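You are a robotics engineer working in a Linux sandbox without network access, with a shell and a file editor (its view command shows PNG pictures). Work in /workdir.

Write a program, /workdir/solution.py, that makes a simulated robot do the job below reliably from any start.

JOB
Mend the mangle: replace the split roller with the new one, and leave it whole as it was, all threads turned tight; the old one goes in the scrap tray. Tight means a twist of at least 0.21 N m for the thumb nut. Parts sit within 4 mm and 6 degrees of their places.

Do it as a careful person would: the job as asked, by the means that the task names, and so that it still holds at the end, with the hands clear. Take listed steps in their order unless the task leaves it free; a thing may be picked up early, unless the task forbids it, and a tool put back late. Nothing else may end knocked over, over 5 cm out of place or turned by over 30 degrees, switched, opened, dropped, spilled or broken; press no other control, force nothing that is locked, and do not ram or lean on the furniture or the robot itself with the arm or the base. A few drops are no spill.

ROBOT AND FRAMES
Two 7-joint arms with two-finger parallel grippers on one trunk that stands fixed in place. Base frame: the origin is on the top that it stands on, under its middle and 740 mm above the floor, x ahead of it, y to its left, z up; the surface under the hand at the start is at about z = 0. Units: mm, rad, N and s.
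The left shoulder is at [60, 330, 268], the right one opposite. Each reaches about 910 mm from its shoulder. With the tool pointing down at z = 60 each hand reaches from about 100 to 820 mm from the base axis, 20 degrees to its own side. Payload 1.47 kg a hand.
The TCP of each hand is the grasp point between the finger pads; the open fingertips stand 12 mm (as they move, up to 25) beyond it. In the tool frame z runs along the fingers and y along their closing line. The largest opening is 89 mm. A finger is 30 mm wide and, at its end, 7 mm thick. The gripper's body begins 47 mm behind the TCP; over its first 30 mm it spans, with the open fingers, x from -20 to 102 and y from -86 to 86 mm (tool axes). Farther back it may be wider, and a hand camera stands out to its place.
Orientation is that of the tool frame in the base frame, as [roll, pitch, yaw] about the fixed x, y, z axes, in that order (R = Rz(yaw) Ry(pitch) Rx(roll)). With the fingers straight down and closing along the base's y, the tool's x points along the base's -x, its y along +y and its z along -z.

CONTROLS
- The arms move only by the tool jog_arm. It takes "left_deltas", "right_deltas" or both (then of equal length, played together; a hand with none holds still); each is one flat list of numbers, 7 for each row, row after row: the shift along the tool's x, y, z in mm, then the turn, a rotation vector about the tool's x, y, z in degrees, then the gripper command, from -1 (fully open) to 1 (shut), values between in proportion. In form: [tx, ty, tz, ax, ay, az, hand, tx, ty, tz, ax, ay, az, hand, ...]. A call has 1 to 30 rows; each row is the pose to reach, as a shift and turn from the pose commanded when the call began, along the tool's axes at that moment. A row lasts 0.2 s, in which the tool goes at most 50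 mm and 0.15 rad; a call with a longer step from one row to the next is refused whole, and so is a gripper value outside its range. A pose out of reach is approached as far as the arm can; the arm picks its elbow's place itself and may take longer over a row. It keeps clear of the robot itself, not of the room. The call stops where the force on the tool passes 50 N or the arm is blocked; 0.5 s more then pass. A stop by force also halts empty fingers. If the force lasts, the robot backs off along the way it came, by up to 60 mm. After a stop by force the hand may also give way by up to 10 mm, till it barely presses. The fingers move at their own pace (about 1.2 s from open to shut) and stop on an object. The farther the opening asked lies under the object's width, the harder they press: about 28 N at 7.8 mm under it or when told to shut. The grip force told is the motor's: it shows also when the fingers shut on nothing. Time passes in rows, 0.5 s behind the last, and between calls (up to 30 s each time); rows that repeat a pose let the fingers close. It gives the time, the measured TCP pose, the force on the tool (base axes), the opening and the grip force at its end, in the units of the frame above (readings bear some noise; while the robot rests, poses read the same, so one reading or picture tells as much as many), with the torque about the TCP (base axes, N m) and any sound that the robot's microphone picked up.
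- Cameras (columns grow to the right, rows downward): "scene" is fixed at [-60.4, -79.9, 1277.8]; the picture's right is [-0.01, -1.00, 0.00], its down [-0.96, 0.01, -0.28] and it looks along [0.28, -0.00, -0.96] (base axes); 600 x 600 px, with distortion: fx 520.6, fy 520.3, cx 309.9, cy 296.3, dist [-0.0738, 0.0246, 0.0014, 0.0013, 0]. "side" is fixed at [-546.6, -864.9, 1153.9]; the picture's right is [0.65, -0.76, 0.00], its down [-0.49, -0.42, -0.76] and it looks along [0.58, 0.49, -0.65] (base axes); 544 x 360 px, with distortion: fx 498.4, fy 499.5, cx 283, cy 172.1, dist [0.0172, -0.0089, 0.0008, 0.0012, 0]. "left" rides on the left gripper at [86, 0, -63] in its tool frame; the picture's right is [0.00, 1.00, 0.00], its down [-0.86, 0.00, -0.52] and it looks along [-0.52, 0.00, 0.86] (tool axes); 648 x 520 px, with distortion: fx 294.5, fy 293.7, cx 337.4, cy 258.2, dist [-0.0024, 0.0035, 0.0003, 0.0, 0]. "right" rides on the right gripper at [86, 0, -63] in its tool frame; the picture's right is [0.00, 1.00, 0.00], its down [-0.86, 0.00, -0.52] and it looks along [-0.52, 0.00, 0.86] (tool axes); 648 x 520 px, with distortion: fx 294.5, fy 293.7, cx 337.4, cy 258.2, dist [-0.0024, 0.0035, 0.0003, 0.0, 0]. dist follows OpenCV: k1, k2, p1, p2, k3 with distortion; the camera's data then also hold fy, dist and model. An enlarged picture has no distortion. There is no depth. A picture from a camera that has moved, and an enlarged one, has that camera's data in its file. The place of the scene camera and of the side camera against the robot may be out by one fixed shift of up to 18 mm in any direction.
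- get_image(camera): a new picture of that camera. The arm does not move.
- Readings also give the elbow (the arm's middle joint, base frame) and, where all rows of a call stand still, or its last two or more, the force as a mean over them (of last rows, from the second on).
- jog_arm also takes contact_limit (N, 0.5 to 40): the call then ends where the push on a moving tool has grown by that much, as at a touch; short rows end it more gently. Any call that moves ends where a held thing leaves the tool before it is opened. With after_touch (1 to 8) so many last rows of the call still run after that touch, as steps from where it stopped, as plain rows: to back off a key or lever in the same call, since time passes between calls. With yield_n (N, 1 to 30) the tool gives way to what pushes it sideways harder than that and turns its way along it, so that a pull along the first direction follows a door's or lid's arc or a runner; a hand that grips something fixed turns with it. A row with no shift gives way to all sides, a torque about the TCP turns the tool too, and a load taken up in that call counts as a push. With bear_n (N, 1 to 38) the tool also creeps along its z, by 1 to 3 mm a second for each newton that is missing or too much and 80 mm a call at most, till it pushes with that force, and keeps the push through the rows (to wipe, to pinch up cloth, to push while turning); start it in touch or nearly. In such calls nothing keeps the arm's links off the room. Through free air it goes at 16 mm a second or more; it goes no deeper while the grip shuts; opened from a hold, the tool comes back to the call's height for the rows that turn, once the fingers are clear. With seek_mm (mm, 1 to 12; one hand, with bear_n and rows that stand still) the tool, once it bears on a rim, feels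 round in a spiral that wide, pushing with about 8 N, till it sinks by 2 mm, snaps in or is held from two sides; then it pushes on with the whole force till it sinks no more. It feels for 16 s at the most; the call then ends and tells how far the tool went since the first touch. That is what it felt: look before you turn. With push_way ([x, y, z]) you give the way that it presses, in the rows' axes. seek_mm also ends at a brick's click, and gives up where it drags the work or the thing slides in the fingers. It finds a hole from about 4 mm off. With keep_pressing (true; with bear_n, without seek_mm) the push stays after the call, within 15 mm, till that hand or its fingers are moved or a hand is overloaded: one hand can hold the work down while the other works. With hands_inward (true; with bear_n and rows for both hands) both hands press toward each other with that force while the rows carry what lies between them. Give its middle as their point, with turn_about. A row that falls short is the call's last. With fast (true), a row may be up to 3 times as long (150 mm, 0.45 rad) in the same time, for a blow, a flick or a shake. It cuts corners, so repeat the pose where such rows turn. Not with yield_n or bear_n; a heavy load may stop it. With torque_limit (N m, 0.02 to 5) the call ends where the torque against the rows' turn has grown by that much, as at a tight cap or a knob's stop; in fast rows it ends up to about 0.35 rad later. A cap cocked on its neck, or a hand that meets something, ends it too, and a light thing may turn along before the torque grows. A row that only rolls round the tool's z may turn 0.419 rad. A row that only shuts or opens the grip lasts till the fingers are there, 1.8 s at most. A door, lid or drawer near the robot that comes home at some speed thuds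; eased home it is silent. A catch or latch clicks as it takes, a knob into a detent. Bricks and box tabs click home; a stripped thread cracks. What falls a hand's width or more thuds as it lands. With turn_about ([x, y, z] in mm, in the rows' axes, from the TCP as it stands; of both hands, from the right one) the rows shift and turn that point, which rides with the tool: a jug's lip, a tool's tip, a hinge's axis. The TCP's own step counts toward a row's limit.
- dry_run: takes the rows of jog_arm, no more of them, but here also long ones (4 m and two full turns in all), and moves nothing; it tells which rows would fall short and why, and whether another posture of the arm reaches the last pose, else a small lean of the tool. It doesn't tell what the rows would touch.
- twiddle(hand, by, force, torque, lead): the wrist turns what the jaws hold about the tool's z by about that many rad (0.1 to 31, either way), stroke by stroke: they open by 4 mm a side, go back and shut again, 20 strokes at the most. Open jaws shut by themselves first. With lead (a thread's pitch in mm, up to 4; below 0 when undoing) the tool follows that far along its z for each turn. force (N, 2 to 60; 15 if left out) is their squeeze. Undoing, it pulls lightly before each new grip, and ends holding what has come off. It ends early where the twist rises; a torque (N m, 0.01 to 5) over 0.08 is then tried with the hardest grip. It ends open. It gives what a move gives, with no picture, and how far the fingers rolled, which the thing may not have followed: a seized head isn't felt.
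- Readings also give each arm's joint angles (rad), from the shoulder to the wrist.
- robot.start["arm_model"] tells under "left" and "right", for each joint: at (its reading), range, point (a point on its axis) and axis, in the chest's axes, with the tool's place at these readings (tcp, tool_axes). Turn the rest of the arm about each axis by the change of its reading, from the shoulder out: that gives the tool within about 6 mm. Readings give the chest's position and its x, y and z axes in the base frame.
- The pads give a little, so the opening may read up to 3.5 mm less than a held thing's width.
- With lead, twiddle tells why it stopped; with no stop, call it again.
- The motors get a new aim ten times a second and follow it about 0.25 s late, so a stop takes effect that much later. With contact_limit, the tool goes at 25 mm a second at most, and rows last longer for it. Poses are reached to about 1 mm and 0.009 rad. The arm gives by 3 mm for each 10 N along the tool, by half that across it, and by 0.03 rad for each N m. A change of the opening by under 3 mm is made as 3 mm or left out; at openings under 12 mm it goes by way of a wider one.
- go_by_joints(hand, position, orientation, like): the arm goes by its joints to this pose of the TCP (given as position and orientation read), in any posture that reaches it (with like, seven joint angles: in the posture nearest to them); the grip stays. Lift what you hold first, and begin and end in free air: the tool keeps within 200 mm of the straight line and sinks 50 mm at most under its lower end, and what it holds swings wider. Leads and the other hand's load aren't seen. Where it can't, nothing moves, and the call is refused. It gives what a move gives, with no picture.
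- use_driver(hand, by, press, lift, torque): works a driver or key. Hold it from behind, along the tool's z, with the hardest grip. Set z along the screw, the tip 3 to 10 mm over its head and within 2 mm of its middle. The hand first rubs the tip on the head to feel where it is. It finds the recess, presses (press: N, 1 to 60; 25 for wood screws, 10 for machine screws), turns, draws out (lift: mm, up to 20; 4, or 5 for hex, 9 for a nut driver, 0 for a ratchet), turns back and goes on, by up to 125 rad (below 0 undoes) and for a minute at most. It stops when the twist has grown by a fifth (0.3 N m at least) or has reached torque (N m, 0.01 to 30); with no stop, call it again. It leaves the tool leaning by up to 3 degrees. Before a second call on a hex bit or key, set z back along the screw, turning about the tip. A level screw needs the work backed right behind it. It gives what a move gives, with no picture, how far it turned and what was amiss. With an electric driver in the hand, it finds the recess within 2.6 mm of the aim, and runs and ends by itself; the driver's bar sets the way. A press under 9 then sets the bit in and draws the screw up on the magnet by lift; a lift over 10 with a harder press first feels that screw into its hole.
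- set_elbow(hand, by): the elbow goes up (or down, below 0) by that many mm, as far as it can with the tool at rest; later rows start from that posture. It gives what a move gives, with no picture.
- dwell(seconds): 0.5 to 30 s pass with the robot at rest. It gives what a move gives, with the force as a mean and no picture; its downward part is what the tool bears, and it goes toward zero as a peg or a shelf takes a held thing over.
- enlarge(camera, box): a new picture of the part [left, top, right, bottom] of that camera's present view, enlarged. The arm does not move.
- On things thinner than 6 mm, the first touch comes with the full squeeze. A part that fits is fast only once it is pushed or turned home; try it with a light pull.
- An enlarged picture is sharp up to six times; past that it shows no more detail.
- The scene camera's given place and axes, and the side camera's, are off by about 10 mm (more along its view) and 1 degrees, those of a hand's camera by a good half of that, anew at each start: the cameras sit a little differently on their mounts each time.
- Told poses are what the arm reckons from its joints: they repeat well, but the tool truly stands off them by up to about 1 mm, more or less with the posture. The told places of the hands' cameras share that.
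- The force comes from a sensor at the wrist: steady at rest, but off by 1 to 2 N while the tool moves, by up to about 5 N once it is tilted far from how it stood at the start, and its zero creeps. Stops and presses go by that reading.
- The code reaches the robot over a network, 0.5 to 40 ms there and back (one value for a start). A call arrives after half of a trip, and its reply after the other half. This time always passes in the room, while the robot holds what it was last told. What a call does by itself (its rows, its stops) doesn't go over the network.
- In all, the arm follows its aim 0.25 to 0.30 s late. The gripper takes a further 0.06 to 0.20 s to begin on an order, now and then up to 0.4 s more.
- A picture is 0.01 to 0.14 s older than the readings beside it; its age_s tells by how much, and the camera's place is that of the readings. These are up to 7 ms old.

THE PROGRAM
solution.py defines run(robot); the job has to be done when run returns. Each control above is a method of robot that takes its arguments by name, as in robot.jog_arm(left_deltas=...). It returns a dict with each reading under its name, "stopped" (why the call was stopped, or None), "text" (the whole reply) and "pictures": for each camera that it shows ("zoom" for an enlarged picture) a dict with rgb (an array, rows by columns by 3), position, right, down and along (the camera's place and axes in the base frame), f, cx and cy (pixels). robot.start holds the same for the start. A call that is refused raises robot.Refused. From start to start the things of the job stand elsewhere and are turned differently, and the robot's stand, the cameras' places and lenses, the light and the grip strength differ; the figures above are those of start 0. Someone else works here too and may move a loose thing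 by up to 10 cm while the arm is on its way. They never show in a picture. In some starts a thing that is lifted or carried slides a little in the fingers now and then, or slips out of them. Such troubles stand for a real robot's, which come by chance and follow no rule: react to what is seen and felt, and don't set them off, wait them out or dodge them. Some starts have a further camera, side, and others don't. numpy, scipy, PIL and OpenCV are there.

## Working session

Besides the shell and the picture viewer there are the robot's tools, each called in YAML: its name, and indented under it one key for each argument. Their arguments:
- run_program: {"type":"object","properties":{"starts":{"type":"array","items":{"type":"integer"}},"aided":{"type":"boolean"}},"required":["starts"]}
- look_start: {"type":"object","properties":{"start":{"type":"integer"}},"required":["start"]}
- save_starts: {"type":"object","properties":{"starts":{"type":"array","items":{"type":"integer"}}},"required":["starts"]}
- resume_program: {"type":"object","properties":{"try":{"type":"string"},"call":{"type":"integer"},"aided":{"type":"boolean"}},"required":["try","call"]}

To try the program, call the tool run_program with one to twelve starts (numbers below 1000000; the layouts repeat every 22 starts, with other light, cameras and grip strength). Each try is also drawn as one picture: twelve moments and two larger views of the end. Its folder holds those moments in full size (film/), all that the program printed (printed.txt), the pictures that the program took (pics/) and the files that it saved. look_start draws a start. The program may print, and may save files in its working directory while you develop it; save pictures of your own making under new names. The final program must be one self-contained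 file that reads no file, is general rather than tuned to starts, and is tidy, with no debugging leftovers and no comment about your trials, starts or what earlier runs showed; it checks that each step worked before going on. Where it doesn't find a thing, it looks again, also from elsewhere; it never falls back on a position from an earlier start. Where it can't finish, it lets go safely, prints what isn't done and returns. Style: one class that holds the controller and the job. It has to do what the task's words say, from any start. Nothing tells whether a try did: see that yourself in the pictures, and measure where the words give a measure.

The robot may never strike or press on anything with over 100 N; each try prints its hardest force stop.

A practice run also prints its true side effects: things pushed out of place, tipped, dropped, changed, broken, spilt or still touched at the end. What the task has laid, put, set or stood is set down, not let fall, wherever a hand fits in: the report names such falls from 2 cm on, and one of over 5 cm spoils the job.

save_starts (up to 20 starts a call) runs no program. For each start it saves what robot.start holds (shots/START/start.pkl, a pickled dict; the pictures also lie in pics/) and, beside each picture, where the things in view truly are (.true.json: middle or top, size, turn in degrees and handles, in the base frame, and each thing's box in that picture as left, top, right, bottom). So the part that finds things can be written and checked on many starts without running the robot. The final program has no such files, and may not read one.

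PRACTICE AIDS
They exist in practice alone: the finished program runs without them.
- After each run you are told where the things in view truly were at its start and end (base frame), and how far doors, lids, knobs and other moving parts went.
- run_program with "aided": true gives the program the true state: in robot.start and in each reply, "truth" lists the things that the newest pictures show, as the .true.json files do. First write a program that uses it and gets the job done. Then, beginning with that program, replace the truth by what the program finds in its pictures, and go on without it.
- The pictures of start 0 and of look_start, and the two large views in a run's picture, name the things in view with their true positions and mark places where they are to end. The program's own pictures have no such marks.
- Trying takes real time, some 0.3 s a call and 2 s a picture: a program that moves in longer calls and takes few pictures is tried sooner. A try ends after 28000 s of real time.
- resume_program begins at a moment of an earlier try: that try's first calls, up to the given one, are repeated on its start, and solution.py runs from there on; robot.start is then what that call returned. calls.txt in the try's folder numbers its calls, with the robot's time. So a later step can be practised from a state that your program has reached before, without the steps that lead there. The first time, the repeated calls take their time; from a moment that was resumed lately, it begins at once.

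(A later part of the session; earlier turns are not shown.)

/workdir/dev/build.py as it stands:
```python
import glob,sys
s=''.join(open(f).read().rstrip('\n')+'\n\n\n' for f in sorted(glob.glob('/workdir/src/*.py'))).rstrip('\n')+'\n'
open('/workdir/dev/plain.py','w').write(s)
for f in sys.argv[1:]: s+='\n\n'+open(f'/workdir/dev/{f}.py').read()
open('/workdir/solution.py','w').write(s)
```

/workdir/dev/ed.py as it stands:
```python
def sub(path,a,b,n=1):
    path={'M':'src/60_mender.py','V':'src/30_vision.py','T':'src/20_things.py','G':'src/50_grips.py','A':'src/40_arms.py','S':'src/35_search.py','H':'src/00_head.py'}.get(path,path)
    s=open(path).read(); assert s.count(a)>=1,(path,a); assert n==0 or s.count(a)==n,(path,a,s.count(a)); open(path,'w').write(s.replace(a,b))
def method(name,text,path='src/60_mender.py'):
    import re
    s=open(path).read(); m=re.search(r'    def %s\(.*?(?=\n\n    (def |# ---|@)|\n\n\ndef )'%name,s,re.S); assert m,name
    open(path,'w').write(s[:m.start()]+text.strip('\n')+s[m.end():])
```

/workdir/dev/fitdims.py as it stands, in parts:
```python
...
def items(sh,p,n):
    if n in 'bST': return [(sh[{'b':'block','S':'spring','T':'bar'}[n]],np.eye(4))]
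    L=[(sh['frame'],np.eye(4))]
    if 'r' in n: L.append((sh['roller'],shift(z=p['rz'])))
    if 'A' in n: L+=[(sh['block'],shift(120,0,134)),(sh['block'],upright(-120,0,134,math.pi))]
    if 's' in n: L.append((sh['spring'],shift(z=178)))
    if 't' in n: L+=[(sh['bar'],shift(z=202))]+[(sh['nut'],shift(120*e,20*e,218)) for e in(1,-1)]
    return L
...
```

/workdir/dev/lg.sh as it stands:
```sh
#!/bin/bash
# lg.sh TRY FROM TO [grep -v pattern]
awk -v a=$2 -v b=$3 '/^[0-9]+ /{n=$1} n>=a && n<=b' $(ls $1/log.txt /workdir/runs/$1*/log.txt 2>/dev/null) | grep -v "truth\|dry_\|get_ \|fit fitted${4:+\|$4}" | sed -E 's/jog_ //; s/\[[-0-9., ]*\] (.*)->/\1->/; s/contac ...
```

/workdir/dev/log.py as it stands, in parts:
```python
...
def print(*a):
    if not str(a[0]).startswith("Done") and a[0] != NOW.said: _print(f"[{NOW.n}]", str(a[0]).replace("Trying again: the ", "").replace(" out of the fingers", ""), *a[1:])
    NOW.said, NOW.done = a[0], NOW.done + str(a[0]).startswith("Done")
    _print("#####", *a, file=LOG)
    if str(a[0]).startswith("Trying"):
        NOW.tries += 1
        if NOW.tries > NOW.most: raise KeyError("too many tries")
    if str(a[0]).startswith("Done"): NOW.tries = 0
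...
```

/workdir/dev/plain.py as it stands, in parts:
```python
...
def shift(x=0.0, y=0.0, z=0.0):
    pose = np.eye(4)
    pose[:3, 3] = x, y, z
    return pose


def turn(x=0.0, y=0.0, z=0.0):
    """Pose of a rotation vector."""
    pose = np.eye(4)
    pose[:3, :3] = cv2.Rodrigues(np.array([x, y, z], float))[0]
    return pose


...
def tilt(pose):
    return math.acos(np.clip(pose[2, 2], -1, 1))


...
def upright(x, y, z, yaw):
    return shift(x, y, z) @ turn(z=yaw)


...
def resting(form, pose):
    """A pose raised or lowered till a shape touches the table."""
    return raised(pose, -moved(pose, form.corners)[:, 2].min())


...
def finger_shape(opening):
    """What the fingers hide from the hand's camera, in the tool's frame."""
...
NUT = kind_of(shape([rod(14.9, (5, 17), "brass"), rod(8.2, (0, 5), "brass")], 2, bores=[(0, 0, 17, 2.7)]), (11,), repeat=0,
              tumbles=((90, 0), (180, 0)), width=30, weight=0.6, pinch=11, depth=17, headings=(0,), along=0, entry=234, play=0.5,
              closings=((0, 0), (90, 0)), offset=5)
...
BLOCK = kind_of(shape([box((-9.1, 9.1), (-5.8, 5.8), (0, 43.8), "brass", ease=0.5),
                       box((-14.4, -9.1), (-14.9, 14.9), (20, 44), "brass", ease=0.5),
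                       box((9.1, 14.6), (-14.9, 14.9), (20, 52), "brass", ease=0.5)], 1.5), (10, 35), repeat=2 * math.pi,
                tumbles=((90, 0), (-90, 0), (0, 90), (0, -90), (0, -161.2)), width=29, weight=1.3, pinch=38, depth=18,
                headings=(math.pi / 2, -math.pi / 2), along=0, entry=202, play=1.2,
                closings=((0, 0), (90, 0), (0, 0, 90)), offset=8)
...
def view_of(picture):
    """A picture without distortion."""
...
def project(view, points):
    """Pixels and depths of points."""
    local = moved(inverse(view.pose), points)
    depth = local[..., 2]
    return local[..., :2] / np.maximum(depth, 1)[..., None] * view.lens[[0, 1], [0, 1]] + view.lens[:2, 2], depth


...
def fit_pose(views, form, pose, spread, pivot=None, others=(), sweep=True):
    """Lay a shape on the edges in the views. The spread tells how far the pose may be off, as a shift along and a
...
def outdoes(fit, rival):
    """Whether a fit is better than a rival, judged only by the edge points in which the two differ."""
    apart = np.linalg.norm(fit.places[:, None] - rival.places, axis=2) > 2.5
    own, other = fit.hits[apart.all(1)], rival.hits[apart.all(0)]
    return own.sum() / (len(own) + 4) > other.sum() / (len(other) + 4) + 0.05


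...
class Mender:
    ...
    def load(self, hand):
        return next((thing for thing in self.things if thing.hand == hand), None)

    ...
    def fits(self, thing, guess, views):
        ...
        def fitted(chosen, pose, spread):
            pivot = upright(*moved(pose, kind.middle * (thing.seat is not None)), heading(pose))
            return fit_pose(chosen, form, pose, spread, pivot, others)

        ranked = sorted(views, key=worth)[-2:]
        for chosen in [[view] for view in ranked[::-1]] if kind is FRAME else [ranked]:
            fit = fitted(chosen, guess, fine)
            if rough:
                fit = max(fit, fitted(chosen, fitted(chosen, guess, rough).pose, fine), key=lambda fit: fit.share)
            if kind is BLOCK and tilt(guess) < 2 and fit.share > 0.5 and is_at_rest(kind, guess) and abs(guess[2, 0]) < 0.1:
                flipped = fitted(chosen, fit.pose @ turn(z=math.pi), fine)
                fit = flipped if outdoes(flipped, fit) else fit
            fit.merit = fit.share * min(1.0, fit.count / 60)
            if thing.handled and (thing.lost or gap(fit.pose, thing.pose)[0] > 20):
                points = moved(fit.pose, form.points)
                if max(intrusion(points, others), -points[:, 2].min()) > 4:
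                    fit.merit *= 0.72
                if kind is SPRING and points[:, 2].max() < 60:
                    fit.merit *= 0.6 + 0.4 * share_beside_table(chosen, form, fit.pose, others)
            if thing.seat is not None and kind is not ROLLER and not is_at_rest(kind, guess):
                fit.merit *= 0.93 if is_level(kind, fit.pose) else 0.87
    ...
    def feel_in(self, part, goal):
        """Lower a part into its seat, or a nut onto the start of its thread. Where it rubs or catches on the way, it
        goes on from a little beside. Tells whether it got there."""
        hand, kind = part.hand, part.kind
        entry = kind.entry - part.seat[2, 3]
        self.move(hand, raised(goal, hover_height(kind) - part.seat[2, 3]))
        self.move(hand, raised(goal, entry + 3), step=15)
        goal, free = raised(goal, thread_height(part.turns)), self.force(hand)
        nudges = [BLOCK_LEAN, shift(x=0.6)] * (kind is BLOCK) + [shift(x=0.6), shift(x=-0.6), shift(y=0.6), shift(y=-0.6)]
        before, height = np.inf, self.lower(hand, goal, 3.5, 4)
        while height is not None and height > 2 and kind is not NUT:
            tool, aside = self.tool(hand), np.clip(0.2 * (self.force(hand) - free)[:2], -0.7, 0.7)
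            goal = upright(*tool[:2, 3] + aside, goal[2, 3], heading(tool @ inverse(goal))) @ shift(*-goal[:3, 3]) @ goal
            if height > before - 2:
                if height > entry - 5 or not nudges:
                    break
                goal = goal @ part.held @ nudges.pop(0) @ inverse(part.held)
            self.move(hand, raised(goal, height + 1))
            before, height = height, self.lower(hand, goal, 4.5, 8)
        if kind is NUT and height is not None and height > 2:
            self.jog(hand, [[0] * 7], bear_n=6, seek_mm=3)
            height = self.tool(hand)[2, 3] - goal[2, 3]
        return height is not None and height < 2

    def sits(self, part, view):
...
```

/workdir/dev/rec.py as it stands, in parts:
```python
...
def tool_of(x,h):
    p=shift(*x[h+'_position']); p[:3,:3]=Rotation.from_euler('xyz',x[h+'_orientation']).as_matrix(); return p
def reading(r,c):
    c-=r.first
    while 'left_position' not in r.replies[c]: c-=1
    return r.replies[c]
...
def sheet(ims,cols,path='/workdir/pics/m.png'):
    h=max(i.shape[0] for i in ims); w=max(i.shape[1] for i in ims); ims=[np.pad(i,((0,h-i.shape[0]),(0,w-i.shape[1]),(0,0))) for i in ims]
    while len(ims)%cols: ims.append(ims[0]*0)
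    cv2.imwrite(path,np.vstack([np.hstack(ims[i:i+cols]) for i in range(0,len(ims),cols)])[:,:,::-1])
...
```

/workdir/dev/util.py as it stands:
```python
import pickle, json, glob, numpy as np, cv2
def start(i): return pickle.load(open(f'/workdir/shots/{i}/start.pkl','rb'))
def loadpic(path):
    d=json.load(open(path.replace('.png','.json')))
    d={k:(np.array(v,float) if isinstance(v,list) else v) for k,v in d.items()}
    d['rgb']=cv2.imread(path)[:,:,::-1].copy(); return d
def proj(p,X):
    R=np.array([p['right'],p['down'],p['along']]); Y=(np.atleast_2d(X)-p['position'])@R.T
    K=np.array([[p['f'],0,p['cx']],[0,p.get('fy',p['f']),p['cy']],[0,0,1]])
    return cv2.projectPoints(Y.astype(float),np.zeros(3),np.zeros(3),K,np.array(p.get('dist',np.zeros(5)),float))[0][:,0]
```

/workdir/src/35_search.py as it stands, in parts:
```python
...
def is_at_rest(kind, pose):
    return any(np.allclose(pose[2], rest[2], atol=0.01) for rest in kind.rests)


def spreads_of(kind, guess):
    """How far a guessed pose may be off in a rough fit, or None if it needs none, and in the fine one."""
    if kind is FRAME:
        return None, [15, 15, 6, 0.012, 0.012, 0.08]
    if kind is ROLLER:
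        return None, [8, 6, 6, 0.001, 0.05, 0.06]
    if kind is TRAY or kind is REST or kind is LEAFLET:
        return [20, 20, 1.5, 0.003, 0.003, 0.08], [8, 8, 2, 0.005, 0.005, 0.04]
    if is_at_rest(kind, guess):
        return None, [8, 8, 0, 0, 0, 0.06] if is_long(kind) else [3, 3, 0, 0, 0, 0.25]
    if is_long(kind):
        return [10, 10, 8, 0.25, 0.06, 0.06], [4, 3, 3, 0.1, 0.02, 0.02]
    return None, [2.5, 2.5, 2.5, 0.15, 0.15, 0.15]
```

View /workdir/pics/m.png

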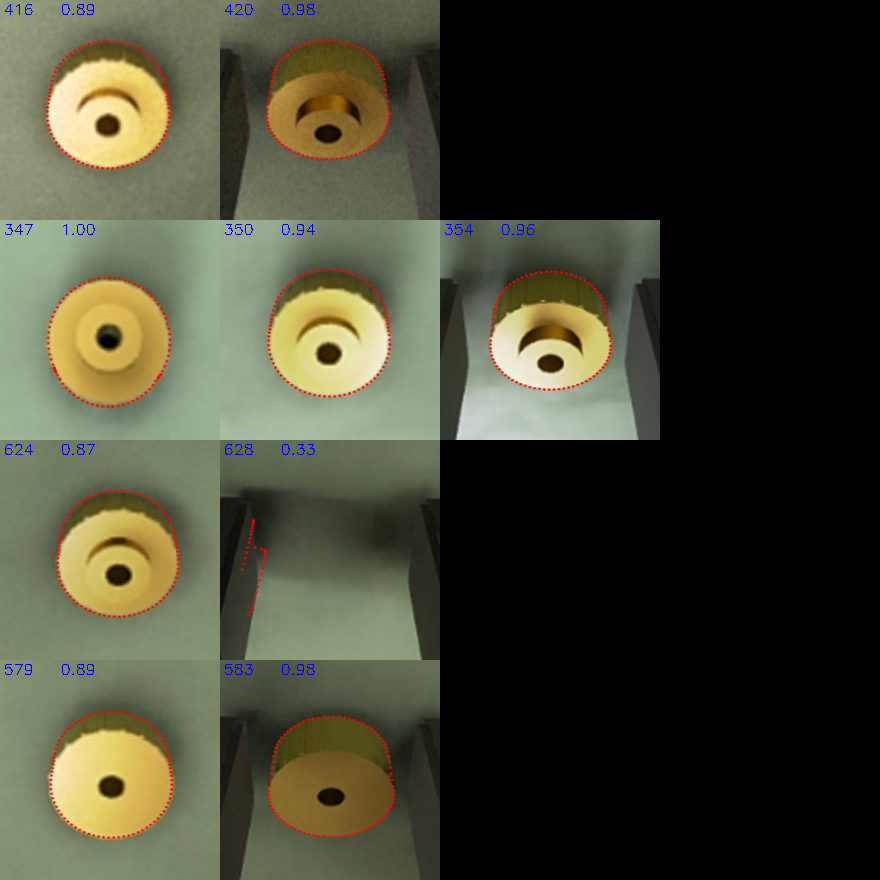

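```bash
cd /workdir && cat > dev/t21.py <<'E'
import sys,warnings,glob,time,re; warnings.simplefilter('ignore'); sys.path.insert(0,'/workdir/dev')
from t5 import *
out=[]; ims=[]
for d in sorted(glob.glob('/workdir/runs/033_*')+glob.glob('/workdir/runs/022_*')+glob.glob('/workdir/runs/020_*')):
    run=d.split('/')[-1]
    try: r=load(run)
    except Exception as e: continue
    best={}
    for f in r.fits:
        if f['name']=='NUT' and f['who'] in('fitted','has_stayed') and f['pose'][2,3]<20 and abs(f['pose'][2,2])>0.95 and f['share']>0.7:
            for w in f['views']:
                if w[0] and f['share']>best.get(w[0],(0,))[0] and len(w[3])>20: best[w[0]]=(f['share'],f,w)
    for c,(s,f,w) in sorted(best.items()):
        v=view_of(loadpic(r.files[c,w[1]])); v.pose=w[2]; x=reading(r,c)
        v.covers=[(finger_shape(np.clip(x[w[1]+'_width'],0,89)),tool_of(x,w[1]))]; v.balls=Record(centres=np.array([[0,0,-5000.]]),radii=np.ones(1))
        fs=[fit_pose([v],NUT.form,upright(*f['pose'][:2,3],0,0)@NUT.rests[k],[3,3,0,0,0,0.25]) for k in(0,2)]
        a,b=fs; apart=np.linalg.norm(a.places[:,None]-b.places,axis=2)>2.5
        own,oth=a.hits[apart.all(1)],b.hits[apart.all(0)]
        q,dd=project(v,f['pose'][:3,3]*(1,1,0)+(0,0,10)); S=64; k=S/2/(22*v.lens[0,0]/dd)
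        im=cv2.warpAffine(v.rgb,np.array([[k,0,S/2-k*q[0]],[0,k,S/2-k*q[1]]]),(S,S),flags=cv2.INTER_CUBIC)
        out.append((run[:3]+run[-3:],c,dd,a.share,b.share,own.sum(),len(own),oth.sum(),len(oth),im))
pickle.dump(out,open('/tmp/nuts.pkl','wb'))
out.sort(key=lambda o:o[5]/(o[6]+4)-o[7]/(o[8]+4))
print(len(out))
for i,o in enumerate(out[:48]): print(i,o[0],o[1],'d%.0f up %.2f dn %.2f'%o[2:5],'%d/%d %d/%d'%o[5:9])
sheet([o[-1] for o in out[:96]],12)
E
python3 dev/build.py log >/dev/null; time python3 dev/t21.py
```

```text
242
0 033146 365 d121 up 0.51 dn 0.83 0/52 64/75
1 033147 420 d115 up 0.46 dn 0.85 1/53 62/76
2 033146 348 d121 up 0.44 dn 0.78 0/51 51/74
3 033146 361 d189 up 0.81 dn 0.94 3/16 35/40
4 033139 354 d123 up 0.45 dn 0.76 3/51 53/75
5 020123 123 d471 up 0.60 dn 0.61 0/4 12/16
6 033138 641 d115 up 0.56 dn 0.84 15/71 72/89
7 033138 637 d183 up 0.87 dn 0.84 2/16 29/40
8 022132 521 d564 up 0.45 dn 0.43 1/4 12/14
9 033138 624 d184 up 0.87 dn 0.83 2/16 28/40
10 033138 634 d204 up 0.97 dn 0.88 0/10 13/21
11 022132 475 d564 up 0.52 dn 0.46 0/3 6/8
12 033147 416 d184 up 0.89 dn 0.82 2/16 25/39
13 033146 747 d500 up 0.57 dn 0.54 0/0 7/12
14 033146 387 d496 up 0.85 dn 0.68 1/1 12/15
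15 033139 350 d188 up 0.93 dn 0.79 2/16 23/40
16 020123 258 d458 up 0.55 dn 0.56 2/6 13/17
17 020123 210 d583 up 0.30 dn 0.30 0/0 5/8
18 033146 344 d188 up 0.89 dn 0.78 3/16 22/39
19 020123 134 d582 up 0.25 dn 0.24 0/4 5/10
20 020123 56 d585 up 0.68 dn 0.77 9/22 16/19
21 020123 252 d458 up 0.50 dn 0.54 1/7 10/19
22 020123 86 d584 up 0.36 dn 0.34 0/0 4/8
23 022132 429 d564 up 0.49 dn 0.45 0/33 16/49
24 033146 597 d619 up 0.33 dn 0.36 0/0 3/6
25 022129 60 d536 up 0.61 dn 0.60 0/0 4/10
26 033146 358 d431 up 0.92 dn 0.87 6/10 26/33
27 022132 440 d518 up 0.46 dn 0.57 10/37 27/50
28 020123 207 d439 up 0.48 dn 0.46 1/6 7/16
29 020123 83 d439 up 0.48 dn 0.50 1/6 7/17
30 020123 75 d474 up 0.40 dn 0.45 2/10 12/30
31 033146 95 d468 up 0.70 dn 0.64 2/7 9/19
32 033138 58 d462 up 0.94 dn 0.76 2/7 9/20
33 020123 246 d457 up 0.48 dn 0.50 4/5 12/16
34 020123 255 d458 up 0.57 dn 0.60 4/5 12/16
35 033136 214 d581 up 0.55 dn 0.49 11/33 20/41
36 020123 62 d523 up 0.49 dn 0.56 12/28 20/35
37 020123 137 d394 up 0.32 dn 0.37 11/44 26/72
38 022130 75 d544 up 0.57 dn 0.48 0/5 2/14
39 033147 69 d447 up 0.90 dn 0.76 3/8 10/24
40 022130 207 d545 up 0.56 dn 0.46 0/5 2/15
41 020123 240 d457 up 0.57 dn 0.52 4/6 10/16
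42 033139 347 d204 up 1.00 dn 1.00 16/16 32/32
43 022130 137 d603 up 0.70 dn 0.63 0/2 1/8
44 022130 269 d604 up 0.64 dn 0.61 0/4 1/9
45 033146 57 d371 up 0.24 dn 0.30 10/49 18/68
46 022129 105 d458 up 0.87 dn 0.54 0/0 1/13
47 020123 131 d440 up 0.38 dn 0.48 3/8 8/23
real	0m20.785s
user	0m33.838s
sys	0m2.725s
```

View /workdir/pics/m.png

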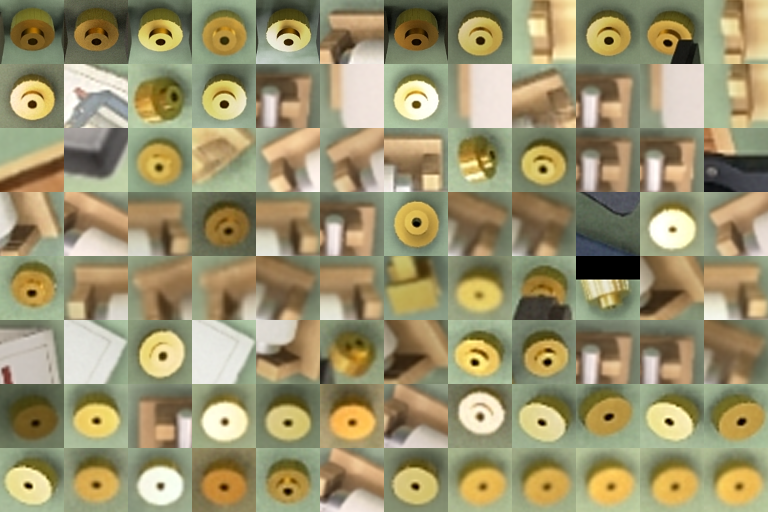

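```bash
cd /workdir && cat > /tmp/q.py <<'E'
import pickle,sys; sys.path.insert(0,'/workdir/dev')
from rec import *
out=[o for o in pickle.load(open('/tmp/nuts.pkl','rb')) if o[2]<300]
out.sort(key=lambda o:o[5]/(o[6]+4)-o[7]/(o[8]+4))
print(len(out))
for i,o in enumerate(out):
    if 10<i<26 or i>len(out)-4: print(i,o[0],o[1],'d%.0f up %.2f dn %.2f'%o[2:5],'%d/%d %d/%d'%o[5:9], '%.2f'%(o[5]/(o[6]+4)-o[7]/(o[8]+4)))
sheet([o[-1] for o in out[:36]],12)
E
python3 /tmp/q.py
```

```text
82
11 033146 344 d188 up 0.89 dn 0.78 3/16 22/39 -0.36
12 033139 347 d204 up 1.00 dn 1.00 16/16 32/32 -0.09
13 020122 327 d112 up 0.80 dn 0.25 37/55 0/79 0.63
14 033143 85 d100 up 0.90 dn 0.26 52/66 5/88 0.69
15 033145 444 d190 up 0.80 dn 0.49 16/16 4/38 0.70
16 020122 288 d111 up 0.93 dn 0.26 49/61 4/82 0.71
17 022129 67 d111 up 0.90 dn 0.30 47/58 4/81 0.71
18 033146 445 d114 up 0.96 dn 0.27 48/59 0/81 0.76
19 020118 282 d108 up 0.88 dn 0.28 56/65 4/83 0.77
20 033143 70 d100 up 0.89 dn 0.25 53/65 0/88 0.77
21 020114 303 d122 up 0.96 dn 0.30 46/53 3/74 0.77
22 033146 456 d182 up 0.87 dn 0.36 16/16 1/39 0.78
23 020119 312 d189 up 0.90 dn 0.33 40/45 3/72 0.78
24 020114 266 d122 up 0.96 dn 0.29 43/50 1/72 0.78
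25 020112 278 d187 up 0.92 dn 0.44 16/16 0/40 0.80
79 020119 316 d120 up 0.96 dn 0.29 51/51 0/74 0.93
80 020116 384 d122 up 0.98 dn 0.31 52/52 0/74 0.93
81 020121 427 d115 up 0.98 dn 0.30 56/56 0/80 0.93
```

View /workdir/pics/m.png

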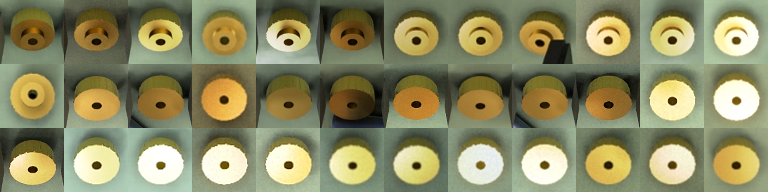

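```bash
cd /workdir && cp -r src /tmp/src_bak8 && python3 - <<'E'
import sys; sys.path.insert(0,'dev')
from ed import *
sub('M','''            if kind is BLOCK and tilt(guess) < 2 and fit.share > 0.5 and is_at_rest(kind, guess) and abs(guess[2, 0]) < 0.1:
                flipped = fitted(chosen, fit.pose @ turn(z=math.pi), fine)
                fit = flipped if outdoes(flipped, fit) else fit
''','''            for twin in twins_of(kind, fit.pose) if fit.share > 0.5 else ():
                flipped = fitted(chosen, twin, fine)
                fit = flipped if outdoes(flipped, fit) else fit
''')
sub('src/35_search.py','''def spreads_of(''','''def twins_of(kind, pose):
    """The pose, if any, in which a part that lies at rest shows almost the same outline, though it is the other way round."""
    if kind is NUT and is_at_rest(kind, pose):
        return [resting(kind.form, pose @ shift(z=22) @ turn(y=math.pi))]
    return [pose @ turn(z=math.pi)] * bool(kind is BLOCK and is_at_rest(kind, pose) and tilt(pose) < 2 and abs(pose[2, 0]) < 0.1)


def spreads_of(''')
sub('M','return height is not None and height < 2\n','return height is not None and -5 < height < 2\n')
E
grep -n "def resting" -A6 src/*.py; for s in 136 137 138 139 140 141 142 143 144 145 146 147; do echo "== $s"; cut -c1-150 runs/033_start$s/printed.txt | grep -v "^$" | tr '\n' '|' | sed 's/FORCED SLIP/FS/g; s/ has slipped\././g' | cut -c1-1100; echo; done
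```

```text
src/10_solids.py:45:def resting(form, pose):
src/10_solids.py-46-    """A pose raised or lowered till a shape touches the table."""
src/10_solids.py-47-    return raised(pose, -moved(pose, form.corners)[:, 2].min())
src/10_solids.py-48-
src/10_solids.py-49-
src/10_solids.py-50-def shape(solids, spacing, bores=()):
src/10_solids.py-51-    """A thing made of convex bodies, with points along its edges. A bore (x, y, z, radius) adds the rim of a hole
== 136
[53] FS first thumb nut [376.8, 155.4, 41.1] 0.0|[53] first thumb nut.|[81] FS second thumb nut [288.6, -60.2, 216.7] 0.0|[81] second thumb nut.|[130] second thumb nut isn't to be seen.|[326] ABORT KeyError: 'too many tries'|[326] steps 1/14 cpu 89|

== 137
[162] FS split roller [217.4, 67.2, 287.9] 0.0|[162] split roller.|[227] split roller isn't to be seen.|[451] ABORT KeyError: 'too many tries'|[451] steps 6/14 cpu 157|

== 138
[52] FS first thumb nut [327.6, 107.3, 39.0] 0.0|[52] first thumb nut.|[99] FS top bar [577.2, -134.4, 198.1] 0.0|[99] top bar.|[117] FS top bar [462.4, -163.2, 94.3] 0.0|[117] top bar.|[132] fingers met something on their way to the top bar.|[191] FS first bearing block [326.2, -301.2, 67.9] 0.0|[191] first bearing block.|[339] FS first bearing block [230.5, 173.8, 95.8] 0.0|[339] first bearing block.|[362] FS first bearing block [423.2, 147.2, 108.5] 0.0|[362] first bearing block.|[524] top bar won't go into its seat.|[549] FS top bar [427.1, -64.8, 263.5] 0.0|[549] top bar.|[628] first thumb nut isn't between the fingers.|[723] first thumb nut turns without coming tight.|[748] right arm was stopped: stopped in row 30 (right hand): the force on the tool passed its limit at 50 N (the readings are from after the stop); th|[815] first thumb nut turns without coming tight.|[840] right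 arm was stopped: stopped in row 30 (right hand): the held thing left the tool; the commanded pose is now the measured one.|[891] first thumb nut turns without coming tight.|[891] ABORT KeyError: 'too many

== 139
[78] FS second thumb nut [318.9, -183.4, 208.0] 0.0|[78] second thumb nut.|[161] FS split roller [338.6, 275.9, 73.5] 0.0|[161] split roller.|[245] FS first bearing block [135.0, 16.3, 261.2] 0.0|[245] first bearing block.|[278] fingers met something on their way to the leaf spring.|[316] FS top bar [177.3, -129.8, 263.3] 0.0|[316] top bar.|[401] second thumb nut turns without coming tight.|[429] second thumb nut won't come off its thread.|[490] second thumb nut turns without coming tight.|[513] right arm was stopped: stopped in row 30 (right hand): the held thing left the tool; the commanded pose is now the measured one.|[591] second thumb nut won't go into its seat.|[671] second thumb nut turns without coming tight.|[671] ABORT KeyError: 'too many tries'|[671] steps 12/14 cpu 53|

== 140
[54] FS first thumb nut [352.3, 108.1, 88.8] 0.0|[54] first thumb nut.|[127] FS first bearing block [158.5, 88.9, 309.6] 0.0|[127] first bearing block.|[160] FS second bearing block [360.4, -195.9, 171.5] 0.0|[160] second bearing block.|[202] FS new roller [329.0, -157.3, 267.7] 0.0|[202] new roller.|[249] new roller isn't to be seen.|[307] FS second bearing block [299.6, -231.8, 89.5] 0.0|[307] second bearing block.|[348] FS second bearing block [399.3, -227.7, 115.9] 0.0|[348] second bearing block.|[406] FS leaf spring [328.3, 11.9, 91.3] 0.0|[406] leaf spring.|[419] leaf spring isn't between the fingers.|[583] steps 14/14 cpu 143|

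== 141
[155] split roller.|[227] first bearing block.|[254] FS first bearing block [330.0, 200.3, 53.3] 0.0|[254] first bearing block.|[374] FS leaf spring [208.9, -539.6, 90.9] 0.0|[374] leaf spring.|[391] FS leaf spring [375.0, -341.4, 215.0] 0.0|[391] leaf spring.|[415] Trying again: no hand gets to the leaf spring.|[481] FS top bar [240.0, 44.1, 281.1] 0.0|[481] top bar.|[502] Trying again: no hand gets to the top bar.|[562] ABORT KeyError: 'too many tries'|[562] steps 11/14 cpu 146|

== 142
[112] FS leaf spring [431.5, -9.0, 285.4] 0.0|[112] leaf spring.|[191] FS split roller [330.4, 22.7, 256.9] 0.0|[191] split roller.|[252] FS second bearing block [560.7, -138.2, 310.3] 0.0|[252] second bearing block.|[309] second bearing block isn't to be seen.|[541] ABORT KeyError: 'too many tries'|[541] steps 8/14 cpu 402|

== 143
[53] FS first thumb nut [472.5, 130.9, 88.8] 0.0|[53] first thumb nut.|[131] FS top bar [525.3, 303.0, 87.7] 0.0|[131] top bar.|[153] FS top bar [525.5, 302.5, 86.8] 0.0|[153] top bar.|[170] FS leaf spring [394.1, 35.2, 201.8] 0.0|[170] leaf spring.|[222] leaf spring isn't to be seen.|[286] Trying again: no hand gets to the leaf spring.|[334] ABORT KeyError: 'too many tries'|[334] steps 3/14 cpu 191|

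== 144
[115] FS leaf spring [327.8, -228.0, 91.6] 0.0|[115] leaf spring.|[162] FS split roller [429.0, -60.8, 288.1] 0.0|[162] split roller.|[179] FS split roller [300.0, 62.1, 239.6] 0.0|[179] split roller.|[265] split roller isn't to be seen.|[433] ABORT KeyError: 'too many tries'|[433] steps 6/14 cpu 145|

== 145
[53] FS first thumb nut [448.1, 60.1, 40.5] 0.0|[53] first thumb nut.|[81] FS second thumb nut [375.6, -109.1, 87.4] 0.0|[81] second thumb nut.|[98] FS top bar [426.5, 172.2, 159.5] 0.0|[98] top bar.|[147] FS first bearing block [351.5, 21.4, 213.2] 0.0|[147] first bearing block.|[164] FS first bearing block [390.7, -8.4, 108.6] 0.0|[164] first bearing block.|[239] FS second bearing block [157.3, -89.4, 260.7] 0.0|[239] second bearing block.|[274] FS first bearing block [444.5, -12.4, 91.9] 0.0|[274] first bearing block.|[303] first bearing block isn't between the fingers.|[373] FS leaf spring [394.2, 100.2, 285.0] 0.0|[373] leaf spring.|[391] FS leaf spring [313.0, 614.7, 93.8] 0.0|[391] leaf spring.|[525] steps 14/14 cpu 89|

== 146
[51] FS first thumb nut [255.0, 101.1, 281.8] 0.0|[51] first thumb nut.|[85] FS second thumb nut [399.9, -108.5, 88.2] 0.0|[85] second thumb nut.|[109] FS top bar [403.8, 132.2, 86.8] 0.0|[109] top bar.|[144] first bearing block.|[198] FS new roller [316.7, -128.1, 288.1] 0.0|[198] new roller.|[352] FS second thumb nut [268.7, -123.9, 281.9] 0.0|[352] second thumb nut.|[369] FS second thumb nut [225.4, -143.1, 281.9] 0.0|[369] second thumb nut.|[396] fingers met something on their way to the second thumb nut.|[432] second thumb nut.|[556] first thumb nut isn't to be seen.|[833] ABORT KeyError: 'too many tries'|[833] steps 13/14 cpu 214|

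== 147
[59] FS first thumb nut [329.0, 107.5, 88.2] 0.0|[59] first thumb nut.|[128] FS leaf spring [320.9, -400.3, 177.6] 0.0|[128] leaf spring.|[285] FS leaf spring [324.4, -432.3, 163.6] 0.0|[285] leaf spring.|[478] first thumb nut turns without coming tight.|[502] right arm was stopped: stopped in row 28 (right hand): the held thing left the tool; the commanded pose is now the measured one.|[552] first thumb nut turns without coming tight.|[575] right arm was stopped: stopped in row 26 (right hand): the held thing left the tool; the commanded pose is now the measured one.|[626] first thumb nut turns without coming tight.|[649] right arm was stopped: stopped in row 30 (right hand): the held thing left the tool; the commanded pose is now the measured one.|[649] ABORT KeyError: 'too many tries'|[649] steps 13/14 cpu 95|
```

```bash
cd /workdir && W=150 dev/lg.sh 033_start139 158 180 | grep -v "fit " | cut -c1-150; python3 - <<'E'
import sys; sys.path.insert(0,'dev')
from rec import *
ims=[]
for run,c0 in (('033_start137',162),('033_start144',179)):
    r=load(run); keys=[k for k in sorted(r.files) if k[0]>c0][:4]; print(keys)
    ims+=[cv2.resize(loadpic(r.files[k])['rgb'],None,fx=0.62,fy=0.62,interpolation=cv2.INTER_AREA) for k in keys]
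    print([t for t in r.replies[keys[0][0]]['truth'] if 'split' in t['name'] or 'frame' in t['name']])
sheet(ims,4)
E
```

```text
159 t312 R carry>go 13r -> [393.7,210.2,167.4] (0.0 -0.1 16.9) F[-0.8,0.1,-5.2] T[-0.02,-0.12,-0.01] w43.8 
 find scrap tray True 150 [160] (339.2 275.8 0.0 | 0.0 0.0 17.0) was (337.6 272.2 0.0 | 0.0 0.0 16.9) shares [0.66,0.65,0.64]
##### FORCED SLIP split roller [338.6,275.9,73.5] 0.0
161 t316 cpu0.6 R set_down>move 7r -> [338.6,275.9,73.5] (-0.0 0.2 17.0) F[-0.2,0.06,0.19] T[-0.01,-0.06,0.0] w0.0 the held thing left the tool
##### Trying again: the split roller has slipped out of the fingers.
162 t318 R back_off>grip 1r -> [338.6,275.9,73.4] (-0.0 0.2 17.0) F[-0.18,0.04,0.18] T[0.04,0.0,0.01] w56.0 
164 t319 R bring>back_off 3r -> [338.8,275.8,148.3] (-0.0 0.2 16.9) F[-0.6,0.5,-0.3] T[-0.09,-0.1,0.01] w56.0 
166 t322 R look_at>go 11r -> [417.0,141.4,340.8] (-0.2 0.0 -60.2) F[-0.5,0.3,0.2] T[-0.05,-0.07,0.0] w56.0 
 find split roller True 260 [167] (334.9 304.2 26.2 | 0.0 -0.2 -162.8) was (338.6 276.0 22.0 | 0.0 0.0 -163.0) shares [0.88,0.54]
 find scrap tray True 150 [167] (338.4 273.6 0.0 | 0.0 0.0 16.9) was (339.2 275.8 0.0 | 0.0 0.0 17.0) shares [0.98,0.38,0.37]
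 find first bearing block True 150 [167] (281.5 131.7 0.0 | 0.0 0.0 105.6) was (280.0 132.0 0.0 | 0.0 0.0 105.7) shares [0.83,0.65,0.64]
169 t326 R approach>go 14r -> [404.4,283.4,117.0] (24.1 0.2 17.2) F[-0.8,0.3,-0.2] T[-0.03,-0.11,-0.04] w52.8 
 find split roller True 150 [170] (334.4 305.0 26.1 | 0.0 -0.2 -163.1) was (334.9 304.2 26.2 | 0.0 -0.2 -162.8) shares [0.9,0.61]
172 t329 R take>move 3r -> [342.5,278.1,87.4] (24.0 0.2 17.1) F[-0.4,0.7,0.6] T[-0.13,-0.06,-0.01] w52.8 
173 t332 R take>move 10r {'cl': 5} -> [337.5,296.4,44.9] (24.0 0.3 16.7) F[-0.2,0.0,0.3] T[-0.03,-0.04,0.0] w52.8 
175 t334 R take>grip 1r -> [337.2,296.8,45.2] (24.1 0.3 16.7) F[-0.53,0.38,0.42] T[-0.08,-0.12,-0.04] w44.1 
176 t335 R rise>move 4r -> [337.1,296.3,104.4] (23.9 0.3 16.7) F[-0.5,0.7,-5.2] T[-0.15,-0.09,-0.02] w44.1 
178 t337 R carry>go 5r -> [394.0,212.1,176.9] (-0.1 0.0 16.8) F[-0.4,0.1,-5.3] T[-0.01,-0.06,0.0] w44.1 
 find scrap tray True 150 [179] (338.0 275.4 0.0 | 0.0 0.0 16.8) was (338.4 273.6 0.0 | 0.0 0.0 16.9) shares [0.69,0.68,0.65]
180 t340 cpu0.5 R set_down>move 7r -> [338.3,275.6,82.6] (-0.1 0.0 16.7) F[-0.4,0.0,-4.4] T[0.02,-0.07,-0.01] w44.1 
[(168, 'left'), (171, 'left'), (175, 'left'), (178, 'left')]
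[{'name': 'mangle frame', 'centre': [168.0, 10.0, 117.0], 'size': [280.0, 140.0, 234.0], 'yaw': -79.0, 'tilt': 0, 'foot_top_z': [0.0, 234.0]}, {'name': 'split roller', 'centre': [225.0, -4.0, 94.0], 'size': [272.0, 44.0, 44.0], 'yaw': -115.0, 'tilt': 109, 'foot_top_z': [-17.0, 205.0]}]
[(185, 'right'), (188, 'right'), (192, 'right'), (195, 'right')]
[{'name': 'mangle frame', 'centre': [428.0, -61.0, 117.0], 'size': [280.0, 140.0, 234.0], 'yaw': 6.0, 'tilt': 0, 'foot_top_z': [0.0, 234.0]}, {'name': 'split roller', 'centre': [375.0, -1.0, 86.0], 'size': [272.0, 44.0, 44.0], 'yaw': 63.0, 'tilt': 45, 'foot_top_z': [-19.0, 190.0]}]
```

View /workdir/pics/m.png

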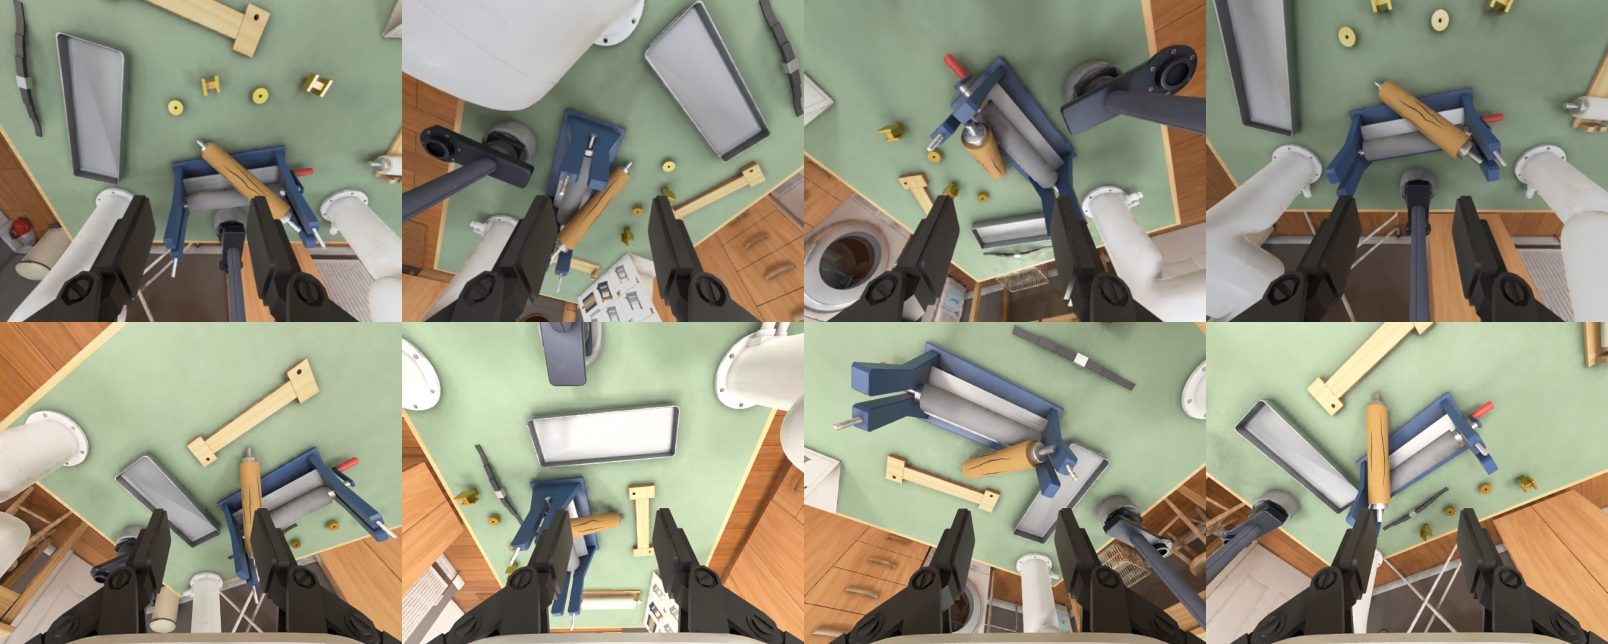

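```bash
cd /workdir && python3 - <<'E'
import sys; sys.path.insert(0,'dev')
from rec import *
ims=[]
for run,c0,n in (('033_start141',481,'top bar'),('033_start143',170,'leaf'),('033_start141',391,'leaf')):
    r=load(run); keys=[k for k in sorted(r.files) if k[0]>c0][:4]; print(keys)
    ims+=[cv2.resize(loadpic(r.files[k])['rgb'],None,fx=0.6,fy=0.6,interpolation=cv2.INTER_AREA) for k in keys]
    print([t for t in r.replies[keys[0][0]]['truth'] if n in t['name'] or 'frame' in t['name']])
sheet(ims,4)
E
grep "find top bar\|find leaf" runs/033_start141/log.txt | tail -22 | cut -c1-150 | awk 'NR%3==0'; grep "find leaf" runs/033_start143/log.txt | cut -c1-150 | awk 'NR%2==0' | head -14
```

```text
[(487, 'right'), (490, 'right'), (493, 'right'), (496, 'right')]
[{'name': 'mangle frame', 'centre': [177.0, -35.0, 117.0], 'size': [280.0, 140.0, 234.0], 'yaw': -81.0, 'tilt': 0, 'foot_top_z': [0.0, 234.0]}, {'name': 'top bar', 'centre': [257.0, 11.0, 17.0], 'size': [278.0, 66.0, 16.0], 'yaw': -81.0, 'tilt': 17, 'foot_top_z': [0.0, 35.0]}]
[(176, 'left'), (179, 'left'), (183, 'left'), (187, 'left')]
[{'name': 'mangle frame', 'centre': [230.0, 90.0, 117.0], 'size': [280.0, 140.0, 234.0], 'yaw': -115.0, 'tilt': 0, 'foot_top_z': [0.0, 234.0]}, {'name': 'leaf spring', 'centre': [262.0, 45.0, 100.0], 'size': [256.0, 15.0, 22.0], 'yaw': -149.0, 'tilt': 46, 'foot_top_z': [0.0, 200.0]}]
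[(397, 'right'), (400, 'right'), (403, 'right'), (406, 'right')]
[{'name': 'mangle frame', 'centre': [177.0, -35.0, 117.0], 'size': [280.0, 140.0, 234.0], 'yaw': -81.0, 'tilt': 0, 'foot_top_z': [0.0, 234.0]}, {'name': 'leaf spring', 'centre': [322.0, -446.0, 8.0], 'size': [256.0, 15.0, 22.0], 'yaw': -179.0, 'tilt': 90, 'foot_top_z': [0.0, 15.0]}, {'name': 'mangle leaflet', 'centre': [565.0, -450.0, 133.0], 'size': [420.0, 193.0, 265.0], 'yaw': -90.0, 'tilt': 0, 'foot_top_z': [0.0, 265.0]}]
      find top bar True 260 [505] (258.5 6.8 0.0 | 0.0 -0.0 99.4) was (258.6 6.6 0.0 | 0.0 -0.0 99.4) shares [0.86]
      find top bar True 260 [514] (258.1 7.1 0.0 | 0.0 -0.0 99.4) was (258.1 7.0 0.0 | 0.0 -0.0 99.4) shares [0.85]
      find top bar True 260 [523] (258.1 7.0 0.0 | 0.0 -0.0 99.4) was (258.1 7.1 0.0 | 0.0 -0.0 99.4) shares [0.86]
      find top bar True 260 [532] (258.0 7.1 0.0 | 0.0 -0.0 99.3) was (258.1 7.0 0.0 | 0.0 -0.0 99.4) shares [0.85]
      find top bar True 260 [541] (258.0 7.1 0.0 | 0.0 -0.0 99.3) was (258.0 7.1 0.0 | 0.0 -0.0 99.3) shares [0.86, 0.85]
      find top bar True 260 [550] (258.0 6.9 0.0 | 0.0 -0.0 99.3) was (257.9 7.3 0.0 | 0.0 -0.0 99.4) shares [0.86, 0.85]
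      find top bar True 260 [559] (257.9 6.8 0.0 | 0.0 -0.0 99.3) was (258.0 6.7 0.0 | 0.0 -0.0 99.3) shares [0.85]
      find leaf spring False 260 [176]  was (394.1 35.2 0.0 | 0.0 0.0 28.8) shares [0.88, 0.77, 0.74]
      find leaf spring False 260 [176, 179, 183]  was (394.1 35.2 0.0 | 0.0 0.0 28.8) shares [0.58, 0.55, 0.52]
      find leaf spring False None [183, 187, 190]  was (394.1 35.2 0.0 | 0.0 0.0 28.8) shares [0.73, 0.58, 0.56]
      find leaf spring False None [190, 193, 198]  was (394.1 35.2 0.0 | 0.0 0.0 28.8) shares [0.73, 0.68, 0.67]
      find leaf spring False None [198, 203, 206]  was (394.1 35.2 0.0 | 0.0 0.0 28.8) shares [0.87, 0.79, 0.77]
      find leaf spring False None [206, 212, 217]  was (394.1 35.2 0.0 | 0.0 0.0 28.8) shares [0.87, 0.79, 0.77]
      find leaf spring False 260 [225]  was (394.1 35.2 0.0 | 0.0 0.0 28.8) shares [0.9, 0.78, 0.76]
      find leaf spring False 260 [225, 229, 232]  was (394.1 35.2 0.0 | 0.0 0.0 28.8) shares [0.65, 0.63, 0.62]
      find leaf spring False None [232, 235, 238]  was (394.1 35.2 0.0 | 0.0 0.0 28.8) shares [0.67, 0.66, 0.65]
      find leaf spring False None [238, 241, 246]  was (394.1 35.2 0.0 | 0.0 0.0 28.8) shares [0.75, 0.67, 0.66]
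      find leaf spring False None [246, 251, 257]  was (394.1 35.2 0.0 | 0.0 0.0 28.8) shares [0.79, 0.76, 0.75]
      find leaf spring True None [257, 260, 265] (300.5 -224.7 0.0 | -0.0 0.0 -0.6) was (394.1 35.2 0.0 | 0.0 0.0 28.8) shares [0.79, 0.74, 0.72]
      find leaf spring False 260 [268, 271]  was (300.5 -224.7 0.0 | -0.0 0.0 -0.6) shares [0.83, 0.75, 0.7]
      find leaf spring True 260 [277] (305.4 -224.8 0.0 | -0.0 0.0 -0.7) was (299.3 -224.6 0.0 | -0.0 0.0 -0.9) shares [1.0, 0.83, 0.79]
```

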